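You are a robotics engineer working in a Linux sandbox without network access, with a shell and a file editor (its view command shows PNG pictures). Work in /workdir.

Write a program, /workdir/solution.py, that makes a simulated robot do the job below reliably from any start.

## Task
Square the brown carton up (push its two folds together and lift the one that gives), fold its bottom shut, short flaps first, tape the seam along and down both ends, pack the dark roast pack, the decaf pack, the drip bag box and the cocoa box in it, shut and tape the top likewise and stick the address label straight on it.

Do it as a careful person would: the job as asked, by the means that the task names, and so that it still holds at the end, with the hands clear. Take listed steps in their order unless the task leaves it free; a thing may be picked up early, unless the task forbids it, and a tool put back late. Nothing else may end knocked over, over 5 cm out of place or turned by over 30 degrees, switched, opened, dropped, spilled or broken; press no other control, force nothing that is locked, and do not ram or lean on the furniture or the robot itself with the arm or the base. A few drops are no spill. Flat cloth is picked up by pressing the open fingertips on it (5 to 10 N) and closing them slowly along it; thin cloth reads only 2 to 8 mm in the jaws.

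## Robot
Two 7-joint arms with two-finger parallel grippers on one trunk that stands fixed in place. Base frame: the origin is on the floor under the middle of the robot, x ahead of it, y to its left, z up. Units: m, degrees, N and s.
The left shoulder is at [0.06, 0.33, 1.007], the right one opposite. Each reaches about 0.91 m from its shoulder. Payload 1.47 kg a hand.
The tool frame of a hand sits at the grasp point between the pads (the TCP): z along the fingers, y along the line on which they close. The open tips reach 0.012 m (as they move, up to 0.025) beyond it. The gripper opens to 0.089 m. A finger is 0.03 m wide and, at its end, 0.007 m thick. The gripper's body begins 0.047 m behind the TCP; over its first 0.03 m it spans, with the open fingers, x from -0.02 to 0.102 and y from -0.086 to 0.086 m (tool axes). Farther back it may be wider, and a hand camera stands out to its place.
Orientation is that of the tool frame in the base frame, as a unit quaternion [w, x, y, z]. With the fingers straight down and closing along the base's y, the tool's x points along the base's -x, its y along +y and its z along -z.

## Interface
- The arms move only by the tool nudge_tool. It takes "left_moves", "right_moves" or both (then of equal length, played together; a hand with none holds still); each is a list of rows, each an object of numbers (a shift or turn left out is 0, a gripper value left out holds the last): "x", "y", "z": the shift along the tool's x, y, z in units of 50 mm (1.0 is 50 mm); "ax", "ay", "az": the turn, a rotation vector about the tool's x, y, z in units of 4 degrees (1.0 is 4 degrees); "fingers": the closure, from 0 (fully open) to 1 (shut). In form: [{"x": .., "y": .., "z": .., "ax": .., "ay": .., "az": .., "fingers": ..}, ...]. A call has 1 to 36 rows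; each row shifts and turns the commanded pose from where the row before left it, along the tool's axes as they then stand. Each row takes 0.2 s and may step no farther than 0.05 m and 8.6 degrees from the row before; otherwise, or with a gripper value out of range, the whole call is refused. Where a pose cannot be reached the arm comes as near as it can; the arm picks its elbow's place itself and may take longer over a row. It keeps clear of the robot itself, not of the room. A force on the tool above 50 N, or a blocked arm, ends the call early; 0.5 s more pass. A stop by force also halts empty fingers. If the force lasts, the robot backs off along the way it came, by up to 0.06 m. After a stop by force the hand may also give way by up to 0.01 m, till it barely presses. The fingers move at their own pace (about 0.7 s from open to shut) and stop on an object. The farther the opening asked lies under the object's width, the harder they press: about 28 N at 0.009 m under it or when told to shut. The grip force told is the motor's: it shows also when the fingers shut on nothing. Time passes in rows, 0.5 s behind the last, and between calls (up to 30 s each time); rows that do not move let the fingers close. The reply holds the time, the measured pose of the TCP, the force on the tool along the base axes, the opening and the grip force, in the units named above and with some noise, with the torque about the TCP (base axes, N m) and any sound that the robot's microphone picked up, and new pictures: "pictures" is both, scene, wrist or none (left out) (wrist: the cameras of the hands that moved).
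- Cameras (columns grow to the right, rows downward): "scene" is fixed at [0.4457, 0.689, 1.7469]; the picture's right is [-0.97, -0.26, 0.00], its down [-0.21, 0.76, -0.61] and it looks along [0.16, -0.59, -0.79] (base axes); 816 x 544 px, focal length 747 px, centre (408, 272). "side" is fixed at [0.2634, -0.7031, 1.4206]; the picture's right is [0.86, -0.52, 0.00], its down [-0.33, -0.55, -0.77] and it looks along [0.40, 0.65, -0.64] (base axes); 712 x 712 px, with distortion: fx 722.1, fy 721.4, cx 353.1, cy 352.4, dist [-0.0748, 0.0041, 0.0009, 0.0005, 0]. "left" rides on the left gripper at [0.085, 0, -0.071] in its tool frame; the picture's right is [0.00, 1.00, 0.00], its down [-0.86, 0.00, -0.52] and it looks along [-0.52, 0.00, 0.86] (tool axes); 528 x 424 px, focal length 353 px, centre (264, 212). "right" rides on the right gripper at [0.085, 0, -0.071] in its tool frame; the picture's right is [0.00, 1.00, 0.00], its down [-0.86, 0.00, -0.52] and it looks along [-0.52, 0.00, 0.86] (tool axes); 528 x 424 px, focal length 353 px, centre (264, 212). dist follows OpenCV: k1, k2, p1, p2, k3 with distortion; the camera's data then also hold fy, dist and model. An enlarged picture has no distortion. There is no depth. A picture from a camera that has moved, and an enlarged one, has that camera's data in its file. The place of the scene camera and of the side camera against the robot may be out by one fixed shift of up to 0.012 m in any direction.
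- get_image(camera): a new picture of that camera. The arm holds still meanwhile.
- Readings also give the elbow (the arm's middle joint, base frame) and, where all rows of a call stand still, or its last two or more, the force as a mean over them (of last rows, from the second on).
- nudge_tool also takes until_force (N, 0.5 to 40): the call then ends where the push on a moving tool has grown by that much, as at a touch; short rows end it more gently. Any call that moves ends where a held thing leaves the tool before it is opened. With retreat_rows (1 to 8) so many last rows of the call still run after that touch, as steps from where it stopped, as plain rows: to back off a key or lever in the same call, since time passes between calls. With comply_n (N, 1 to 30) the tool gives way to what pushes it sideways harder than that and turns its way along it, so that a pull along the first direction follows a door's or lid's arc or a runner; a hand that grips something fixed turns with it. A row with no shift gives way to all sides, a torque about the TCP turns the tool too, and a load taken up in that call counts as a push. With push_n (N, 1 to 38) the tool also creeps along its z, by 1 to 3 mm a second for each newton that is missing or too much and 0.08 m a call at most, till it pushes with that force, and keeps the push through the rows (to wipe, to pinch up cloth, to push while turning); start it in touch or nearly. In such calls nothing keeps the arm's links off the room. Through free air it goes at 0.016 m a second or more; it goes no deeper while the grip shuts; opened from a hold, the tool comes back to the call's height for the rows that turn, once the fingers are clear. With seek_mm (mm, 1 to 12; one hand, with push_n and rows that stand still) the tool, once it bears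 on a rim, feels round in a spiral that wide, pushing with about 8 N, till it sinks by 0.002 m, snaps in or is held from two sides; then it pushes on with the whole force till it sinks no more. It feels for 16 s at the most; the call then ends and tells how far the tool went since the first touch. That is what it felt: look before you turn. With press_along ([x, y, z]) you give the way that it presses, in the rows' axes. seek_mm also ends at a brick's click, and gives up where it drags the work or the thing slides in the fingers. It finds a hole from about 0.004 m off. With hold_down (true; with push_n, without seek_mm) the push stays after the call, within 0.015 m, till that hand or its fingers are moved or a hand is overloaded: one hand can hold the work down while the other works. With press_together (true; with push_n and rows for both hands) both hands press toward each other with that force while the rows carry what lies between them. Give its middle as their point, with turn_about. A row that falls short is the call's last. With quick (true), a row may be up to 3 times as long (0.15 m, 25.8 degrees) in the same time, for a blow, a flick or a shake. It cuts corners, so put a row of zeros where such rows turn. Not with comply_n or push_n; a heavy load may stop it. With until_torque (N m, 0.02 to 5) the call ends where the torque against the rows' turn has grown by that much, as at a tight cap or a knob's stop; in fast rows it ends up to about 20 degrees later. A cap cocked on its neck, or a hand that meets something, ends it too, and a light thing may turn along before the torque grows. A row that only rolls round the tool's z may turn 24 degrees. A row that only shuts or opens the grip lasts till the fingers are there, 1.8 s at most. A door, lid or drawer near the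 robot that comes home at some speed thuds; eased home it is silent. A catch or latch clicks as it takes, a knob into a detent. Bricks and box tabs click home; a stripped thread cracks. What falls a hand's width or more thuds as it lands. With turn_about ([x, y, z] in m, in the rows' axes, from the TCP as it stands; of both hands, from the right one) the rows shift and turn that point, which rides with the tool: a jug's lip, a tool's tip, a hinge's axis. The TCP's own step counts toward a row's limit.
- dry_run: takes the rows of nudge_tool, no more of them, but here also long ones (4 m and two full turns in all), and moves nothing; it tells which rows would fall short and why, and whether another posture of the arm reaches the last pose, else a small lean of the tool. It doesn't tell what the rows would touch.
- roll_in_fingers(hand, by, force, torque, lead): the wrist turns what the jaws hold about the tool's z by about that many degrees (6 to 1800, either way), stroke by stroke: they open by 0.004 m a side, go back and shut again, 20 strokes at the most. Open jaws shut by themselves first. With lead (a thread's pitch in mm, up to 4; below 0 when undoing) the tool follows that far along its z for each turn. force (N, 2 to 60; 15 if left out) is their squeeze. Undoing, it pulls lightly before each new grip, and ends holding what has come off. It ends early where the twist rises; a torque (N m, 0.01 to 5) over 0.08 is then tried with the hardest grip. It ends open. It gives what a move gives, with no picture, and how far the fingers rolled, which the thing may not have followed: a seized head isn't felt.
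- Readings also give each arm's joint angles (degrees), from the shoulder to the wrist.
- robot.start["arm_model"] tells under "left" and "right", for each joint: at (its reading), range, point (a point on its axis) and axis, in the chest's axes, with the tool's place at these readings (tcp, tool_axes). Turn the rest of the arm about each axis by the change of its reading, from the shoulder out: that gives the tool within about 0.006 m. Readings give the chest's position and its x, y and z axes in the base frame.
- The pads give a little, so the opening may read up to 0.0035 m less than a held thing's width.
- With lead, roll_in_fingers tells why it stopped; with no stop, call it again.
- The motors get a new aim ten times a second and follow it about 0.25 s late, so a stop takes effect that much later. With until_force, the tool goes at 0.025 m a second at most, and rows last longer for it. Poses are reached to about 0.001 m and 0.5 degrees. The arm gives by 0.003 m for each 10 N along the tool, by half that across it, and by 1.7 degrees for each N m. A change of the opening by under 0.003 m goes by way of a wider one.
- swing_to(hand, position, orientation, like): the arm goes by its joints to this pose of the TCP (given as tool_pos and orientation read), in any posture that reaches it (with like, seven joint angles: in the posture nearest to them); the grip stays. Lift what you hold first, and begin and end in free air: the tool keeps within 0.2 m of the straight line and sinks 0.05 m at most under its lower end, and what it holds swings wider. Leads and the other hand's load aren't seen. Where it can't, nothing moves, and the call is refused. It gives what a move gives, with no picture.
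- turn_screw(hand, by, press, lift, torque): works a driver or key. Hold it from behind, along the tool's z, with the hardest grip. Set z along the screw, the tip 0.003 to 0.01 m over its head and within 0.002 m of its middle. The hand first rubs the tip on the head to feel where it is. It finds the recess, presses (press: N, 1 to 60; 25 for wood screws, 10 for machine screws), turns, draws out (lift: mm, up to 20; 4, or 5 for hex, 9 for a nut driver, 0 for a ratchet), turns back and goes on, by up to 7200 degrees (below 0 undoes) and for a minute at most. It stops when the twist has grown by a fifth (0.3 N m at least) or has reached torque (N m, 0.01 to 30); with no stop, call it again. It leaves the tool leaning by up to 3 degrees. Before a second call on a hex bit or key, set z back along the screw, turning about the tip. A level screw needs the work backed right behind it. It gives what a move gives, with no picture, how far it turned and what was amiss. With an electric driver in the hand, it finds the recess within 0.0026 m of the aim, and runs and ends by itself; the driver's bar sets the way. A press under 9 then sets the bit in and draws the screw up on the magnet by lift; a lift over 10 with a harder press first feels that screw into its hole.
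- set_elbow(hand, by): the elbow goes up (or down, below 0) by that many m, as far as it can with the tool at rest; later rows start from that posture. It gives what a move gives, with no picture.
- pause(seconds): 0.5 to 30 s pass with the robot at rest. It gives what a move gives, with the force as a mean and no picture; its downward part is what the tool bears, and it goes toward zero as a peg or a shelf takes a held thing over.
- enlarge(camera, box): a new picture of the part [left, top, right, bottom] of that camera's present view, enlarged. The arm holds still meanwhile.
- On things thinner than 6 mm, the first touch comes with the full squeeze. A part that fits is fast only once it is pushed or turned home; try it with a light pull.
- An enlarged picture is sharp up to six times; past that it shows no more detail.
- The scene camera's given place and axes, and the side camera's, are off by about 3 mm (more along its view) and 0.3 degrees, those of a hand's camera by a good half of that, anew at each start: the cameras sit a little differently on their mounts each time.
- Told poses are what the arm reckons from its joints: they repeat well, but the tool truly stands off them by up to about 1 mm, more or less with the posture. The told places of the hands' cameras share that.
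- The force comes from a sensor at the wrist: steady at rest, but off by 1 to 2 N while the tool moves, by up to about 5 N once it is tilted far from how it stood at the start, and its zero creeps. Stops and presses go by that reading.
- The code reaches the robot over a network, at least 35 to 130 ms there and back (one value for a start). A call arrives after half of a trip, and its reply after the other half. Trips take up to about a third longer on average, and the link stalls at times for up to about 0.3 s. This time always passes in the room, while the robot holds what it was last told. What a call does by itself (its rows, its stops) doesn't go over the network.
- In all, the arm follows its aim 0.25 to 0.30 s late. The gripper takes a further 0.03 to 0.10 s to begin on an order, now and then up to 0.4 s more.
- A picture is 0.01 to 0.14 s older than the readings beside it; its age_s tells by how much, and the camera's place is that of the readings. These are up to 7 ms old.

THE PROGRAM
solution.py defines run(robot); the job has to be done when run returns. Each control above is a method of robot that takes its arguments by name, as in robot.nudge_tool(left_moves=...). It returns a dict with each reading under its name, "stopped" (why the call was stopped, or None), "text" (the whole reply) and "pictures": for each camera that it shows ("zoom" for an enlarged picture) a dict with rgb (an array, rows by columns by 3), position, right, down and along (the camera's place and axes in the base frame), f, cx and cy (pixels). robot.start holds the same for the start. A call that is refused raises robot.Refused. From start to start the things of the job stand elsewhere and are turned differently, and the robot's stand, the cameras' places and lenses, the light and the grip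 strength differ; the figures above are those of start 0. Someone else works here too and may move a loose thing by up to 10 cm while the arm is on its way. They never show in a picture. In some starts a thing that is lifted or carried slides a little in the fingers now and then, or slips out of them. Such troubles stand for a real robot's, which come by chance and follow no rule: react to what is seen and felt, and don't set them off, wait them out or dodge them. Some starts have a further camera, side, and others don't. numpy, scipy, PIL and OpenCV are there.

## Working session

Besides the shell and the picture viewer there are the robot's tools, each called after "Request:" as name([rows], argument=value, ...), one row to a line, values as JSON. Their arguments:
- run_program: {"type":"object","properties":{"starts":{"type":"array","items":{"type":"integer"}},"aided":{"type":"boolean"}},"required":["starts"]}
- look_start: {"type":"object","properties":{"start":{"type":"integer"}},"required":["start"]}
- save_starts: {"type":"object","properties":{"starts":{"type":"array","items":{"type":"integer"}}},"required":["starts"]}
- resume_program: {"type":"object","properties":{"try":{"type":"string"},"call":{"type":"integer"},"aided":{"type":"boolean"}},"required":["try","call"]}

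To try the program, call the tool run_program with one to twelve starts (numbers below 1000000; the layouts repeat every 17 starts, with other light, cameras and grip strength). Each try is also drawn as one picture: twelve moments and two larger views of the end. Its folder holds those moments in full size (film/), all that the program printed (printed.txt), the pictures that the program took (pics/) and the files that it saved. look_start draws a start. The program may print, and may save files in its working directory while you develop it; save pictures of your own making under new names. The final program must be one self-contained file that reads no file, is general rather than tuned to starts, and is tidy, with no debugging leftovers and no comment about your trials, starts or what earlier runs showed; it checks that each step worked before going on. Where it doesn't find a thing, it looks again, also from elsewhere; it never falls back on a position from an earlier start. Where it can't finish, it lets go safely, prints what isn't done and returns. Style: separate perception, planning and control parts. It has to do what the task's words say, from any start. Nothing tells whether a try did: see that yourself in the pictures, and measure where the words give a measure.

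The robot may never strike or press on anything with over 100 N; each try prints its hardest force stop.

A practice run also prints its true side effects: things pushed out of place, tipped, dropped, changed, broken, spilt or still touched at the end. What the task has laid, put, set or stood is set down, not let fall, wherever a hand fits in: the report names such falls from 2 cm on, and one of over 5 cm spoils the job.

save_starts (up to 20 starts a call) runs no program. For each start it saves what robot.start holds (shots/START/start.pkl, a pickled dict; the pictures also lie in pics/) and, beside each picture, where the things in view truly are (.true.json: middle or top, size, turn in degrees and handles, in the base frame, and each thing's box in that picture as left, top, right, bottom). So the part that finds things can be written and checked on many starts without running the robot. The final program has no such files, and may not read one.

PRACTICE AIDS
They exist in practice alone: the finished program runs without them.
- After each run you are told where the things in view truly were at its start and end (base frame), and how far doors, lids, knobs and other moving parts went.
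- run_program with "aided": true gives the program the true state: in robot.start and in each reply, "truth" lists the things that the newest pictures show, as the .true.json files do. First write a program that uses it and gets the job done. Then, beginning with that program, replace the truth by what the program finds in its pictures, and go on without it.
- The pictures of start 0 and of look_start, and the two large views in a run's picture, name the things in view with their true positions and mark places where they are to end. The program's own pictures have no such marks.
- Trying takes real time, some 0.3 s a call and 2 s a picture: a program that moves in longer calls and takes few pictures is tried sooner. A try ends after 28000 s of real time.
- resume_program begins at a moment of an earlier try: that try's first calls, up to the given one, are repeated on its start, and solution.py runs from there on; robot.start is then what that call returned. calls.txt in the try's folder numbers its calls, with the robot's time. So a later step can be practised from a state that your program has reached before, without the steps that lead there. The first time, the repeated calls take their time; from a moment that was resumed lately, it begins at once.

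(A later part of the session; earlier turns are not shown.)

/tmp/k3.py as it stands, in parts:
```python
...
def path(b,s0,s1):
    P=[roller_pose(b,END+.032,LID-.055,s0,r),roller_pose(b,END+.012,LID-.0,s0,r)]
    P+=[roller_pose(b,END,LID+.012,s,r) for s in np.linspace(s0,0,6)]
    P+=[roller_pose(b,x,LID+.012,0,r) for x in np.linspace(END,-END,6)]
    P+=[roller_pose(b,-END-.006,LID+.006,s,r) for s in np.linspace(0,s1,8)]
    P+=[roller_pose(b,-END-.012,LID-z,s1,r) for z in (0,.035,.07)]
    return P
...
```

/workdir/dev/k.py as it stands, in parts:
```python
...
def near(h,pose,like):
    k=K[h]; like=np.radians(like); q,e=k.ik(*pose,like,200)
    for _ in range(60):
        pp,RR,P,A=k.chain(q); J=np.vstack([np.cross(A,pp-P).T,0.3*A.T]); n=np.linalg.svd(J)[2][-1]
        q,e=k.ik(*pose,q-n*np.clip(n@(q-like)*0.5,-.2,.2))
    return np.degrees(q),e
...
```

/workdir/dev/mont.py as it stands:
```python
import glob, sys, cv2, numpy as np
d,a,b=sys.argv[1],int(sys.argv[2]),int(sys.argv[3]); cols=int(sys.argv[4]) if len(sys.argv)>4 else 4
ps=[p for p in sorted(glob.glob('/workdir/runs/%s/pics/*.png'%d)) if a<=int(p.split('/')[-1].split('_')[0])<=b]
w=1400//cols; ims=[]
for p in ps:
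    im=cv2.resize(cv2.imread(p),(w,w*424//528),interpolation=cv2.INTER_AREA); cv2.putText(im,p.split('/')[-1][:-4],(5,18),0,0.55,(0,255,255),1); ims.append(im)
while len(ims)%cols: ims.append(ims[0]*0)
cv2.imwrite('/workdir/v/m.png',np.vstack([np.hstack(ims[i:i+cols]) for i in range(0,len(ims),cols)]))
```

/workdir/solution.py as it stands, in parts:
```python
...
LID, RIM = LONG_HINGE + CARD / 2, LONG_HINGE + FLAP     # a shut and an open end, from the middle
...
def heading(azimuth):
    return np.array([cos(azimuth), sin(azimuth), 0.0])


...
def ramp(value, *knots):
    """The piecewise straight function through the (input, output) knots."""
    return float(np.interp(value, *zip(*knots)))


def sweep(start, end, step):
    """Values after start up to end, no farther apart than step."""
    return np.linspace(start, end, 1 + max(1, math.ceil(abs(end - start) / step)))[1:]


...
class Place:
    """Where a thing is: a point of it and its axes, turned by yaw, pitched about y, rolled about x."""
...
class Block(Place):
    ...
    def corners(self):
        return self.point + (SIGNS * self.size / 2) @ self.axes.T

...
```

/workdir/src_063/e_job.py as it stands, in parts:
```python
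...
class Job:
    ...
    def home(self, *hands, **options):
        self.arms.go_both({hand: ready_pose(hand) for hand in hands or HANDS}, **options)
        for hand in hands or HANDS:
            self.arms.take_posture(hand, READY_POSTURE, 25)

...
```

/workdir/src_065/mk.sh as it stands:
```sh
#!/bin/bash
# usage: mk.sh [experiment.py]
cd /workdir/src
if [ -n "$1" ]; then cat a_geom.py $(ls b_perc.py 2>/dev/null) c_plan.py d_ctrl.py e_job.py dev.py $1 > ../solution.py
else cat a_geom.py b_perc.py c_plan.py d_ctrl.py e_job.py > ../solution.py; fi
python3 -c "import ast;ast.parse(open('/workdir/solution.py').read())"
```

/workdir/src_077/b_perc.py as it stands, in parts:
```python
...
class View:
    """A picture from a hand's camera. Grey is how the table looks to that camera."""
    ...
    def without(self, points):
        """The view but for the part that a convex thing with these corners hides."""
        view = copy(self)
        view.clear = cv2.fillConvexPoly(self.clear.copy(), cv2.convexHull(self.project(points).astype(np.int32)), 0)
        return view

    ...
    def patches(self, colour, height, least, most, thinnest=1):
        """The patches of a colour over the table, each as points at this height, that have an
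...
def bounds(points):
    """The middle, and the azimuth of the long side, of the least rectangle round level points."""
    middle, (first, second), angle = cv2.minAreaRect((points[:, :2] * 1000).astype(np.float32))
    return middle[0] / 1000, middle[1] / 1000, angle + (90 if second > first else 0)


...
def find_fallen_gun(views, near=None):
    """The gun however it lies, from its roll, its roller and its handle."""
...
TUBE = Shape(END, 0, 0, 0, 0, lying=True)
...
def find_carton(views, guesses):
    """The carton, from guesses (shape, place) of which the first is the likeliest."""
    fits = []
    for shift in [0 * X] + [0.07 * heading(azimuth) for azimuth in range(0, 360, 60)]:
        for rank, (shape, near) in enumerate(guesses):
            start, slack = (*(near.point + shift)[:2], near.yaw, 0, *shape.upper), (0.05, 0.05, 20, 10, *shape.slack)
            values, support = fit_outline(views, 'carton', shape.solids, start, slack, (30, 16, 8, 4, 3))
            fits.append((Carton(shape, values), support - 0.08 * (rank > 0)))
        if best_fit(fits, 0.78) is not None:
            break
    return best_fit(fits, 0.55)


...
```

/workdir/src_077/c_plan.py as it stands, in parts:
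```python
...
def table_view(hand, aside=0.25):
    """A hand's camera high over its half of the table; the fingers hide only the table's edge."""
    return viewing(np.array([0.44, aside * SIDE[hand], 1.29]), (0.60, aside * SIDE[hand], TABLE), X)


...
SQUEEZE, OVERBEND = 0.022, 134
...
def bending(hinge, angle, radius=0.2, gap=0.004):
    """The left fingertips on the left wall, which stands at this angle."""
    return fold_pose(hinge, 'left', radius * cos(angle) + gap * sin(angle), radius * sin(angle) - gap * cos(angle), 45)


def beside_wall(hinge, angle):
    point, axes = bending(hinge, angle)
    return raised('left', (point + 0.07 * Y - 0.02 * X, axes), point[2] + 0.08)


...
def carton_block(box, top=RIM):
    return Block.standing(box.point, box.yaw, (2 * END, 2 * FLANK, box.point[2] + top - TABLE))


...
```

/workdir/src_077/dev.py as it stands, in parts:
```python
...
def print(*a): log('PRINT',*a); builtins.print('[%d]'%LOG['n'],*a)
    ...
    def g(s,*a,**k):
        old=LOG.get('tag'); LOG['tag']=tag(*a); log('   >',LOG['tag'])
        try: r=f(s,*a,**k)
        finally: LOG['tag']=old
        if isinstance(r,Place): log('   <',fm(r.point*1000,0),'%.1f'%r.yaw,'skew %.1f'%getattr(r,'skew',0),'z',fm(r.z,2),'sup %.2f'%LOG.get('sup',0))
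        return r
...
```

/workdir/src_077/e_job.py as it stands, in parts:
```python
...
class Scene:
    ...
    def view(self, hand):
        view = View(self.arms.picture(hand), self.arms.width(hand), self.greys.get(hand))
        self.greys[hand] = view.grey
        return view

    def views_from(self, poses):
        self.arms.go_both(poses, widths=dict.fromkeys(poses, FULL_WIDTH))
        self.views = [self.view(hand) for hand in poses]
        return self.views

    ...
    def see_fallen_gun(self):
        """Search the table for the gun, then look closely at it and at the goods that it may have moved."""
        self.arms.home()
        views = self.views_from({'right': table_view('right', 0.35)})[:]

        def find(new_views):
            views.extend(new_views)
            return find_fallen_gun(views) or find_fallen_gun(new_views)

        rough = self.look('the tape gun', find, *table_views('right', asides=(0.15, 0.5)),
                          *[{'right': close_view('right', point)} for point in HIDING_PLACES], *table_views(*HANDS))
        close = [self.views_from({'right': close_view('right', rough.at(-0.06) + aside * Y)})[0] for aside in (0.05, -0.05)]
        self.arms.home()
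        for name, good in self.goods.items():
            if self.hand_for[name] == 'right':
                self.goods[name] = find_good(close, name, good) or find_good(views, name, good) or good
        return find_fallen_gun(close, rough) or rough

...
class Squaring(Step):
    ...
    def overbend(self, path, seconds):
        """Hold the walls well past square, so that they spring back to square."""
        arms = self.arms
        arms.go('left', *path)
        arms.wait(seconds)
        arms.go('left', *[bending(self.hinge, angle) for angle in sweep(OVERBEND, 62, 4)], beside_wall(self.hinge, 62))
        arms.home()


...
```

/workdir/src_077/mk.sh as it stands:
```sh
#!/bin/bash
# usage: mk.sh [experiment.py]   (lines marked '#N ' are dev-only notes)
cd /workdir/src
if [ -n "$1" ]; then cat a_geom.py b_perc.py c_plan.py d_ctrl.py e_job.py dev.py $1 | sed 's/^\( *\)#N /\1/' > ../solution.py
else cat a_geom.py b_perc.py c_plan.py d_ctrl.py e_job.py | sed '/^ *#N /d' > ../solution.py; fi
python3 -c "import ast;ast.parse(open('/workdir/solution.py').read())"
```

View /workdir/v/m.png

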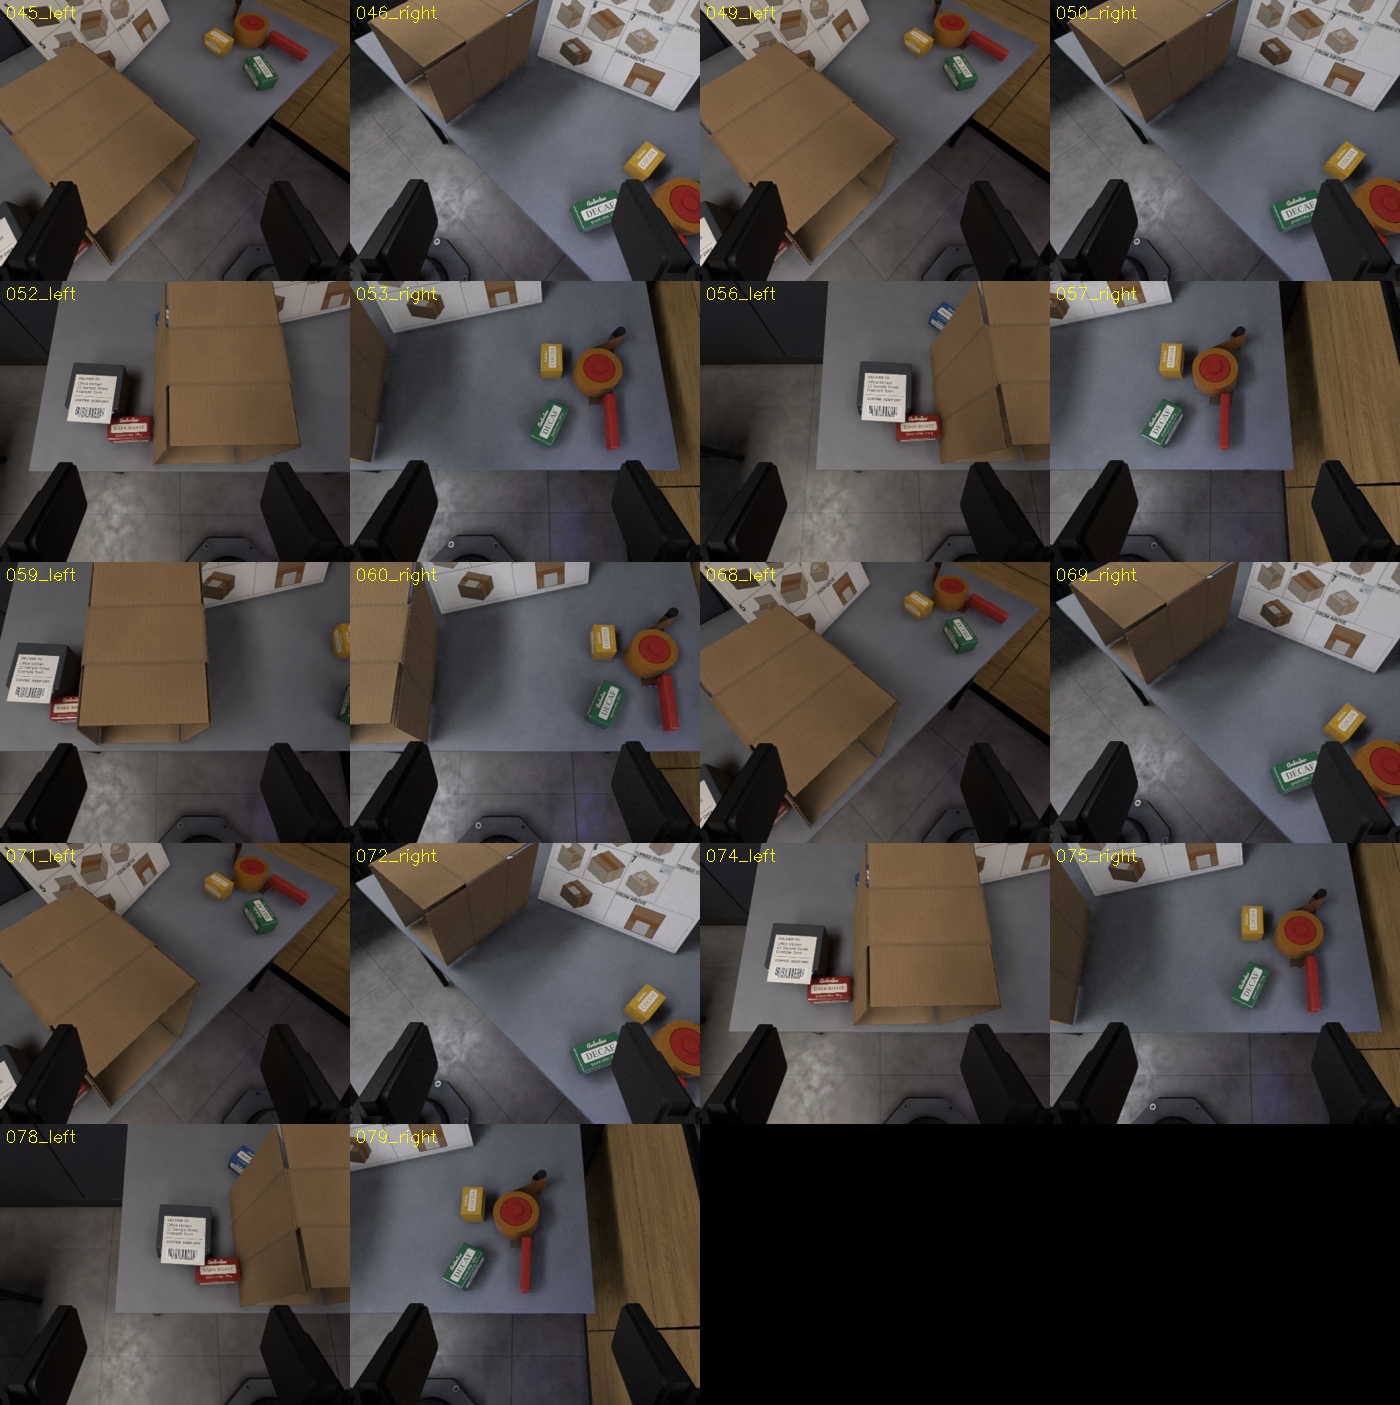

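```bash
cd /workdir; ls runs/077_start160/film; sed -n 20,48p runs/077_start160/calls.txt | tr '\n' ';'; python3 - <<'E'
import glob,cv2,numpy as np
ps=sorted(glob.glob('/workdir/runs/077_start160/film/*.png'))[2:10]
ims=[]
for p in ps:
    im=cv2.imread(p); im=cv2.resize(im,(450,300),interpolation=cv2.INTER_AREA); cv2.putText(im,p.split('/')[-1][:-4],(5,18),0,0.55,(0,255,255),1); ims.append(im)
cv2.imwrite('/workdir/v/m.png',np.vstack([np.hstack(ims[:4]),np.hstack(ims[4:])]))
E
```

```text
00_0s.png
01_14s.png
02_20s.png
03_32s.png
04_39s.png
05_57s.png
06_73s.png
07_85s.png
08_91s.png
09_103s.png
10_108s.png
11_118s.png
20 26.7 s get_image;21 30.6 s nudge_tool;22 31.7 s pause;23 35.6 s nudge_tool;24 39.4 s nudge_tool;25 42.0 s nudge_tool;26 44.3 s nudge_tool;27 50.3 s nudge_tool;28 53.5 s nudge_tool;29 57.4 s nudge_tool;30 73.0 s pause;31 77.8 s nudge_tool;32 79.9 s nudge_tool;33 81.3 s swing_to;34 83.6 s nudge_tool;35 83.7 s get_image;36 83.8 s get_image;37 85.4 s nudge_tool;38 85.5 s get_image;39 85.6 s get_image;40 88.4 s nudge_tool;41 88.5 s get_image;42 88.6 s get_image;43 90.6 s nudge_tool;44 90.8 s get_image;45 90.8 s get_image;46 94.1 s nudge_tool;47 94.2 s get_image;48 94.3 s get_image;
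```

View /workdir/v/m.png

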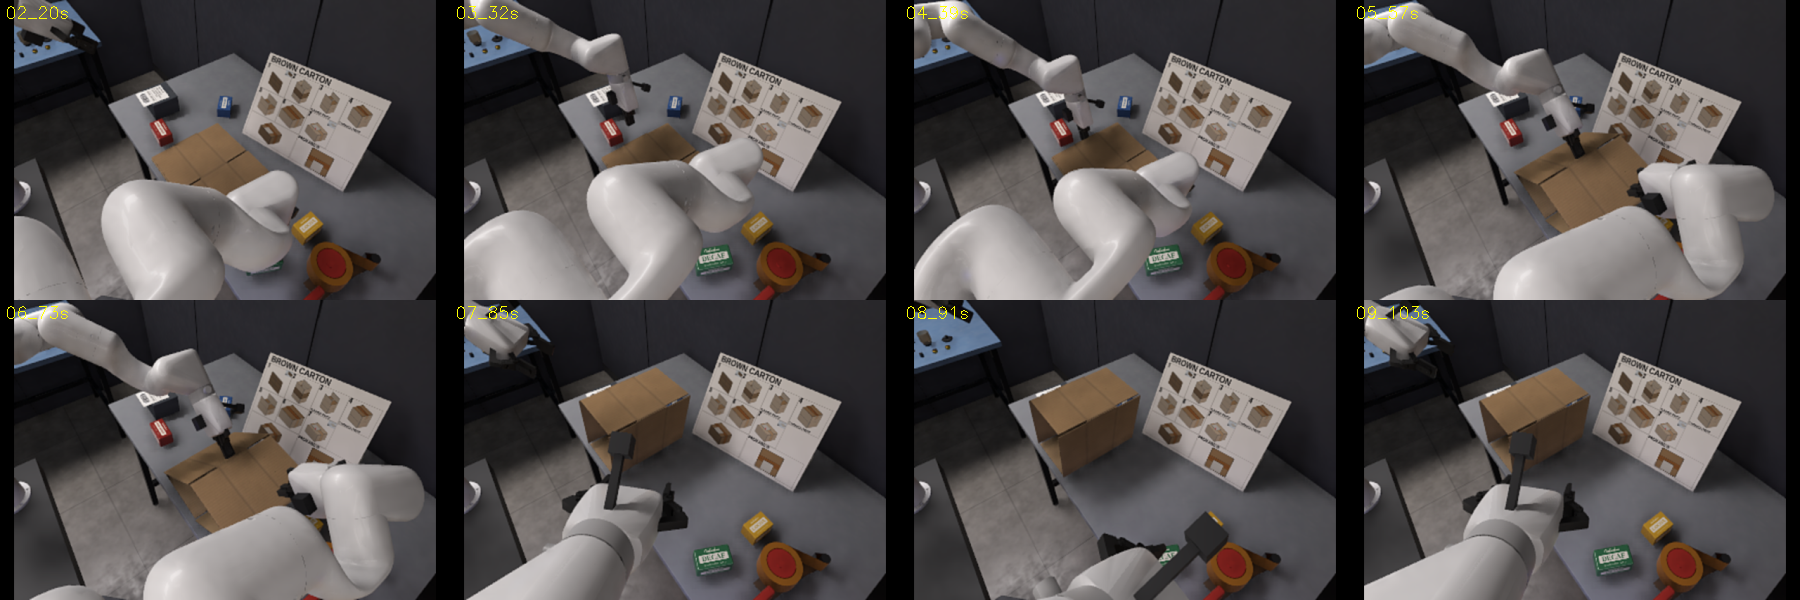

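```bash
cd /workdir; ls runs/077_start15[0-9]/film | grep "_[5-9][0-9]s" | tr '\n' ' '; python3 - <<'E'
import glob,cv2,numpy as np
ps=sorted(glob.glob('/workdir/runs/077_start160/film/*.png'))[5:8]
ims=[]
for p in ps:
    im=cv2.imread(p); h,w=im.shape[:2]; im=im[int(h*.2):int(h*.8),int(w*.25):int(w*.72)]; im=cv2.resize(im,(560,476),interpolation=cv2.INTER_CUBIC); ims.append(im)
cv2.imwrite('/workdir/v/m.png',np.hstack(ims))
E
grep -h "fit err TUBE" runs/06[4-9]_*/log.txt runs/07[0-2]*/log.txt | wc -l
python3 - <<'E'
import glob,re
for f in sorted(glob.glob('/workdir/runs/06[4-9]_*/log.txt')+glob.glob('/workdir/runs/07[0-2]*/log.txt')):
    s=open(f).read()
    m=re.search(r'> carton TUBE.*?< \[(\d+) (-?\d+) \d+\] (\S+) skew (\S+)',s,re.S); fl=re.findall(r'> flat.*?< \[(\d+) (-?\d+) \d+\] (\S+)',s[:m.start()] if m else '',re.S)
    if m and fl:
        y=int(fl[-1][1])-15; hy=y+min(170,max(70,65-y)); print('%s:%d/%s'%(f.split('/')[3].replace('_start','/'),int(m.group(2))-(hy-95),m.group(4)),end=' ')
E
```

```text
02_85s.png 02_76s.png 02_70s.png 02_70s.png 02_94s.png 02_68s.png 02_72s.png 02_75s.png 02_83s.png 02_65s.png 49
064/51:-9/7.5 064/52:17/7.8 064/53:-100/1.6 064/55:17/7.1 064/57:-3/6.6 064/60:-4/8.8 064/61:-3/8.7 064/62:0/2.5 064/63:18/7.4 064/65:1/3.9 064/66:-9/7.4 064/67:-4/-0.6 065/69:-5/4.4 065/70:20/8.7 065/73:22/7.6 065/75:-2/0.1 065/76:0/3.0 065/78:-2/7.6 065/80:-1/-1.9 065/81:23/8.0 065/83:28/7.3 065/84:44/7.2 067/100:-10/8.5 067/103:0/5.5 067/105:77/6.4 067/109:64/7.5 067/111:29/6.9 069/18:25/7.6 069/19:-1/7.7 069/20:0/7.6 069/21:20/7.4 069/22:-3/5.8 069/23:-3/5.3 069/24:33/7.7 069/25:11/7.9 071/28:16/7.3 071/29:39/7.4 071/30:-2/-0.5 071/31:-10/5.8 071/32:-1/-3.9 071/33:-4/3.0 072/34:17/7.8 072/35:1/4.2 072/38:-5/7.6 072/40:3/3.1 072/42:-3/7.2 
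```

View /workdir/v/m.png

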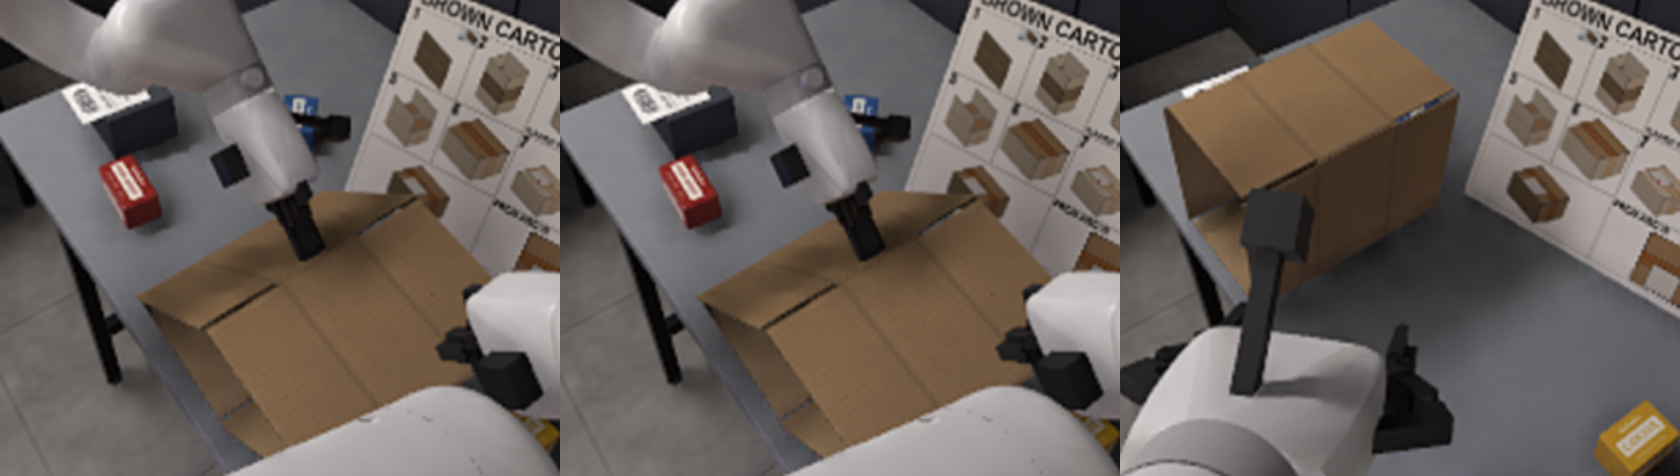

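```bash
cd /workdir
ls runs/077_start154/pics | grep png | tail -62 | sed 's/.png//' | tr '\n' ' '; python3 - <<'E'
import glob,cv2,numpy as np
ps=sorted(glob.glob('/workdir/runs/077_start154/pics/*.png'))
n=[int(p.split('/')[-1][:3]) for p in ps]
k=[i for i in range(1,len(n)) if n[i]-n[i-1]>=45][-1]
sel=[p for p in ps[k+4:] if 'right' in p]
sel=[sel[i] for i in np.linspace(0,len(sel)-3,12).astype(int)]
ims=[]
for p in sel:
    im=cv2.resize(cv2.imread(p),(350,281),interpolation=cv2.INTER_AREA); cv2.putText(im,p.split('/')[-1][:-4],(5,18),0,0.55,(0,255,255),1); ims.append(im)
cv2.imwrite('/workdir/v/m.png',np.vstack([np.hstack(ims[i:i+4]) for i in (0,4,8)]))
E
```

```text
459_left 460_right 463_right 465_right 467_right 469_right 472_right 475_right 477_right 479_right 482_right 484_right 486_right 488_right 494_right 496_right 498_right 500_right 503_right 505_right 507_right 509_right 522_right 524_right 526_right 528_right 531_right 533_right 535_right 537_right 544_right 546_right 548_right 550_right 553_right 555_right 557_right 559_right 561_right 574_right 576_right 578_right 580_right 583_right 585_right 587_right 589_right 595_right 597_right 599_right 601_right 605_right 607_right 609_right 611_right 618_right 620_right 622_right 624_right 629_left 663_left 664_right 
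```

View /workdir/v/m.png

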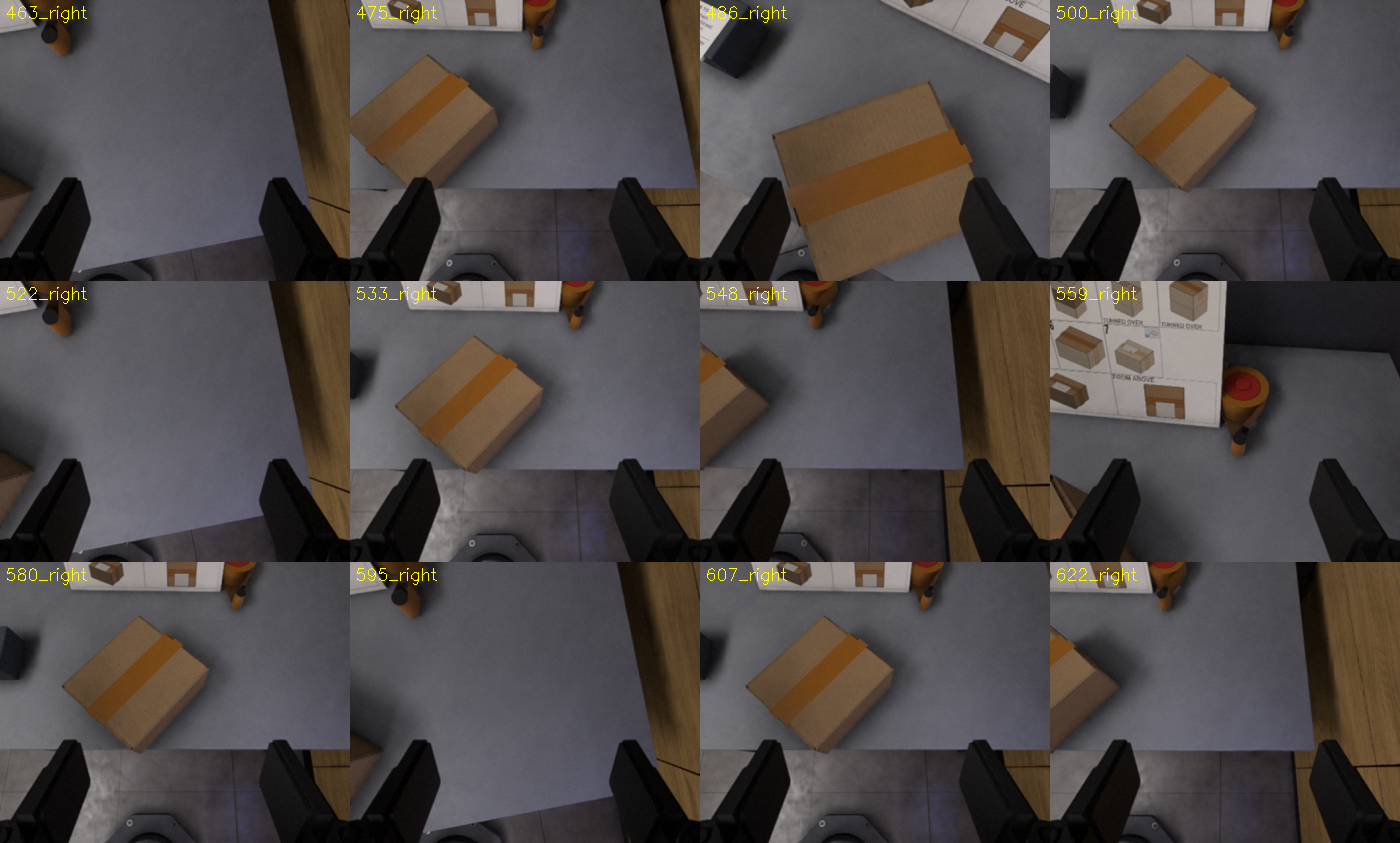

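```bash
cd /workdir; python3 - <<'E'
def sub(f,a,b):
    s=open(f).read(); assert s.count(a)==1,(f,a,s.count(a)); open(f,'w').write(s.replace(a,b))
sub('src/b_perc.py','''    """The carton, from guesses (shape, place) of which the first is the likeliest."""
    fits = []
    for shift in [0 * X] + [0.07 * heading(azimuth) for azimuth in range(0, 360, 60)]:
''','''    """The carton, from guesses (shape, place) of which the first is the likeliest. If it is not
    there, it is sought where there is card to be seen, and round about."""
    fits, (shape, near) = [], guesses[0]
    card = [(*bounds(patch)[:2], 0) for view in views for patch in view.patches('carton', shape.middle, 0.03, 0.4, 21)]
    for shift in [0 * X] + [spot - near.point for spot in card] + [0.07 * heading(way) for way in range(0, 360, 60)]:
''')
sub('src/c_plan.py','''def beside_wall(hinge, angle):''','''def letting_up(hinge):
    """The fingertips follow the wall as it springs back, and leave it over its upper fold."""
    return [bending(hinge, angle, ramp(angle, (82, 0.27), (106, 0.222), (122, 0.2))) for angle in sweep(OVERBEND, 82, 4)]


def beside_wall(hinge, angle):''')
sub('src/e_job.py','''*[bending(self.hinge, angle) for angle in sweep(OVERBEND, 62, 4)], beside_wall(self.hinge, 62))''','''*letting_up(self.hinge))''')
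sub('src/e_job.py','''        self.arms.home()
        views = self.views_from({'right': table_view('right', 0.35)})[:]

        def find(new_views):
            views.extend(new_views)
            return find_fallen_gun(views) or find_fallen_gun(new_views)
''','''        def past_carton(views):
            return [view.without(carton_block(self.box, LID + 0.01).corners()) for view in views]

        def find(new_views):
            views.extend(new_views)
            return find_fallen_gun(past_carton(views)) or find_fallen_gun(past_carton(new_views))

        self.arms.home()
        views = self.views_from({'right': table_view('right', 0.35)})[:]''')
sub('src/e_job.py','return find_fallen_gun(close, rough) or rough','return find_fallen_gun(past_carton(close), rough) or rough')
E
src/mk.sh; grep -n "def see_fallen_gun" -A22 solution.py
cat > dev/t160.py <<'E'
import glob, json, sys, cv2, time, numpy as np
sys.path.insert(0,'/workdir')
import solution as S
def load(p):
    j=json.load(open(p[:-4]+'.json')); j['rgb']=cv2.imread(p)[...,::-1]
    return j
def views(d,names):
    ps=sorted(glob.glob('runs/%s/pics/*.png'%d)); greys={}
    for q in ps[4:]:
        h='left' if 'left' in q else 'right'
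        if h not in greys: greys[h]=S.View(load(q),S.FULL_WIDTH).grey
    return [S.View(load('runs/%s/pics/%s.png'%(d,n)),S.FULL_WIDTH,greys[n.split('_')[1]]) for n in names]
if __name__=='__main__':
  for names in (('049_left','050_right'),('052_left','053_right'),('056_left','057_right'),('059_left','060_right')):
    t=time.time(); b=S.find_carton(views('077_start160',names),[(S.TUBE,S.Place((0.655,-0.03,0.85),0))])
    print(names, b and (b.point.round(3),round(b.yaw,1),round(b.skew,1)),'%.1fs'%(time.time()-t))
  box=S.Place((0.617,-0.038,0.798),-42); c=S.carton_block(box,S.LID+0.01).corners()
  for names in (('472_right','475_right'),('472_right','475_right','477_right'),('472_right','475_right','477_right','479_right'),('479_right',),('482_right',),('484_right',),('486_right','488_right')):
    vs=views('077_start154',names)
    print(names,[g and (g.point.round(2),round(g.yaw),round(g.pitch),round(g.roll)) for g in (S.find_fallen_gun(vs),S.find_fallen_gun([v.without(c) for v in vs]))])
E
python3 dev/t160.py
```

```text
1400:    def see_fallen_gun(self):
1401-        """Search the table for the gun, then look closely at it and at the goods that it may have moved."""
1402-        def past_carton(views):
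1403-            return [view.without(carton_block(self.box, LID + 0.01).corners()) for view in views]
1404-
1405-        def find(new_views):
1406-            views.extend(new_views)
1407-            return find_fallen_gun(past_carton(views)) or find_fallen_gun(past_carton(new_views))
1408-
1409-        self.arms.home()
1410-        views = self.views_from({'right': table_view('right', 0.35)})[:]
1411-        rough = self.look('the tape gun', find, *table_views('right', asides=(0.15, 0.5)),
1412-                          *[{'right': close_view('right', point)} for point in HIDING_PLACES], *table_views(*HANDS))
1413-        close = [self.views_from({'right': close_view('right', rough.at(-0.06) + aside * Y)})[0] for aside in (0.05, -0.05)]
1414-        self.arms.home()
1415-        for name, good in self.goods.items():
1416-            if self.hand_for[name] == 'right':
1417-                self.goods[name] = find_good(close, name, good) or find_good(views, name, good) or good
1418-        return find_fallen_gun(past_carton(close), rough) or rough
1419-
1420-    def see_label(self):
1421-        self.label = self.look('the label', find_label, {'left': close_view('left', self.label.point)},
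1422-                               *table_views('left'))
('049_left', '050_right') (array([0.649, 0.187, 0.854]), -0.1, np.float64(10.5)) 0.5s
('052_left', '053_right') (array([0.649, 0.189, 0.854]), 0.1, np.float64(9.1)) 0.2s
('056_left', '057_right') (array([0.648, 0.186, 0.854]), 1.1, np.float64(10.0)) 0.1s
('059_left', '060_right') (array([0.648, 0.187, 0.854]), 0.7, np.float64(10.7)) 0.3s
('472_right', '475_right') [None, None]
('472_right', '475_right', '477_right') [None, None]
('472_right', '475_right', '477_right', '479_right') [None, None]
('479_right',) [(array([0.64, 0.01, 0.73]), -221, -11, 249), None]
('482_right',) [None, None]
('484_right',) [(array([ 0.65, -0.02,  0.77]), -210, -32, 243), None]
('486_right', '488_right') [None, None]
```

```bash
cd /workdir; ls; cat src/mk.sh; python3 dev/lint.py; wc -l solution.py src/*.py
```

```text
dev
pics
runs
shots
solution.py
src
src_063
src_064
src_065
src_066
src_069
src_073
src_077
start0
v
#!/bin/bash
# usage: mk.sh [experiment.py]   (lines marked '#N ' are dev-only notes)
cd /workdir/src
if [ -n "$1" ]; then cat a_geom.py b_perc.py c_plan.py d_ctrl.py e_job.py dev.py $1 | sed 's/^\( *\)#N /\1/' > ../solution.py
else cat a_geom.py b_perc.py c_plan.py d_ctrl.py e_job.py | sed '/^ *#N /d' > ../solution.py; fi
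python3 -c "import ast;ast.parse(open('/workdir/solution.py').read())"
unused local outline in _past_fingers
unused local side in _past_fingers
unused local corners in fit_outline
unused local moved in misses
unused local views in find_block
unused local colour in find_block
unused local model in find_block
unused local flat in flat_solids
unused local size in find_good
unused local bonus in find_good
unused local patch in find_gun
unused local place in find_gun
unused local height in find_fallen_gun
unused local turns in find_fallen_gun
unused local gun in model
unused local plate in fit
unused local axis in raised
unused local hand in lifting_clear
unused local hands in table_views
unused local aside in table_views
unused local hinge in letting_up
unused local start in stand_up_path
unused local end in stand_up_path
unused local gun in gun_grasp
unused local grasp in gun_grasp
UNDEFINED self in top
UNDEFINED depth in top
unused local self in first_corner
unused local wall_depth in first_corner
unused local top_depth in first_corner
unused local self in second_corner
unused local top_depth in second_corner
unused local wall_depth in second_corner
unused local obstacles in find_slide
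unused local radius in arc
unused local self in _cut_up
unused local point in _cut_up
unused local axes in _cut_up
unused local aims in _rest
unused local row in _rest
unused local count in _rest
unused local near in lies_flat
unused local middle in see_carton
unused local but in solids
unused local self in act
unused local self in done
unused local self in put_back
unused local gap in follow
unused local gap in act
unused local track in tape_seam
unused globals ['middle', 'radius', 'run']
unused attrs []
foreign attrs ['CHAIN_APPROX_SIMPLE', 'COLOR_RGB2HSV', 'GaussianBlur', 'INTER_LINEAR', 'MORPH_CLOSE', 'MORPH_OPEN', 'RETR_EXTERNAL', 'Refused', 'T', 'abs', 'append', 'arange', 'argmax', 'argmin', 'array', 'as_matrix', 'as_quat', 'as_rotvec', 'asarray', 'astype', 'atan2', 'ceil', 'clip', 'column_stack', 'concatenate', 'contourArea', 'convexHull', 'copy', 'cos', 'cross', 'cumsum', 'cvtColor', 'degrees', 'extend', 'fillConvexPoly', 'findContours', 'float32', 'from_euler', 'from_matrix', 'from_quat', 'from_rotvec', 'fromkeys', 'fun', 'get', 'get_image', 'groups', 'hypot', 'int32', 'interp', 'items', 'join', 'linalg', 'linspace', 'log', 'max', 'maximum', 'mean', 'median', 'meshgrid', 'min', 'minAreaRect', 'minimum', 'morphologyEx', 'norm', 'ones', 'pop', 'ptp', 'radians', 'remap', 'remove', 'reshape', 'search', 'sign', 'sin', 'split', 'sqrt', 'stack', 'start', 'subtract', 'sum', 'tile', 'tolist', 'uint8', 'update', 'values', 'zeros']
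long lines [1894, 2095] lines 2161
  2154 solution.py
   157 src/a_geom.py
   380 src/b_perc.py
   623 src/c_plan.py
   174 src/d_ctrl.py
    89 src/dev.py
   827 src/e_job.py
    11 src/x1.py
    26 src/x10.py
     1 src/x11.py
    29 src/x12.py
    42 src/x13.py
    24 src/x14.py
    27 src/x15.py
    12 src/x2.py
    11 src/x3.py
    19 src/x4.py
     7 src/x5.py
    11 src/x6.py
     8 src/x7.py
     8 src/x8.py
    25 src/x9.py
  4665 total
```

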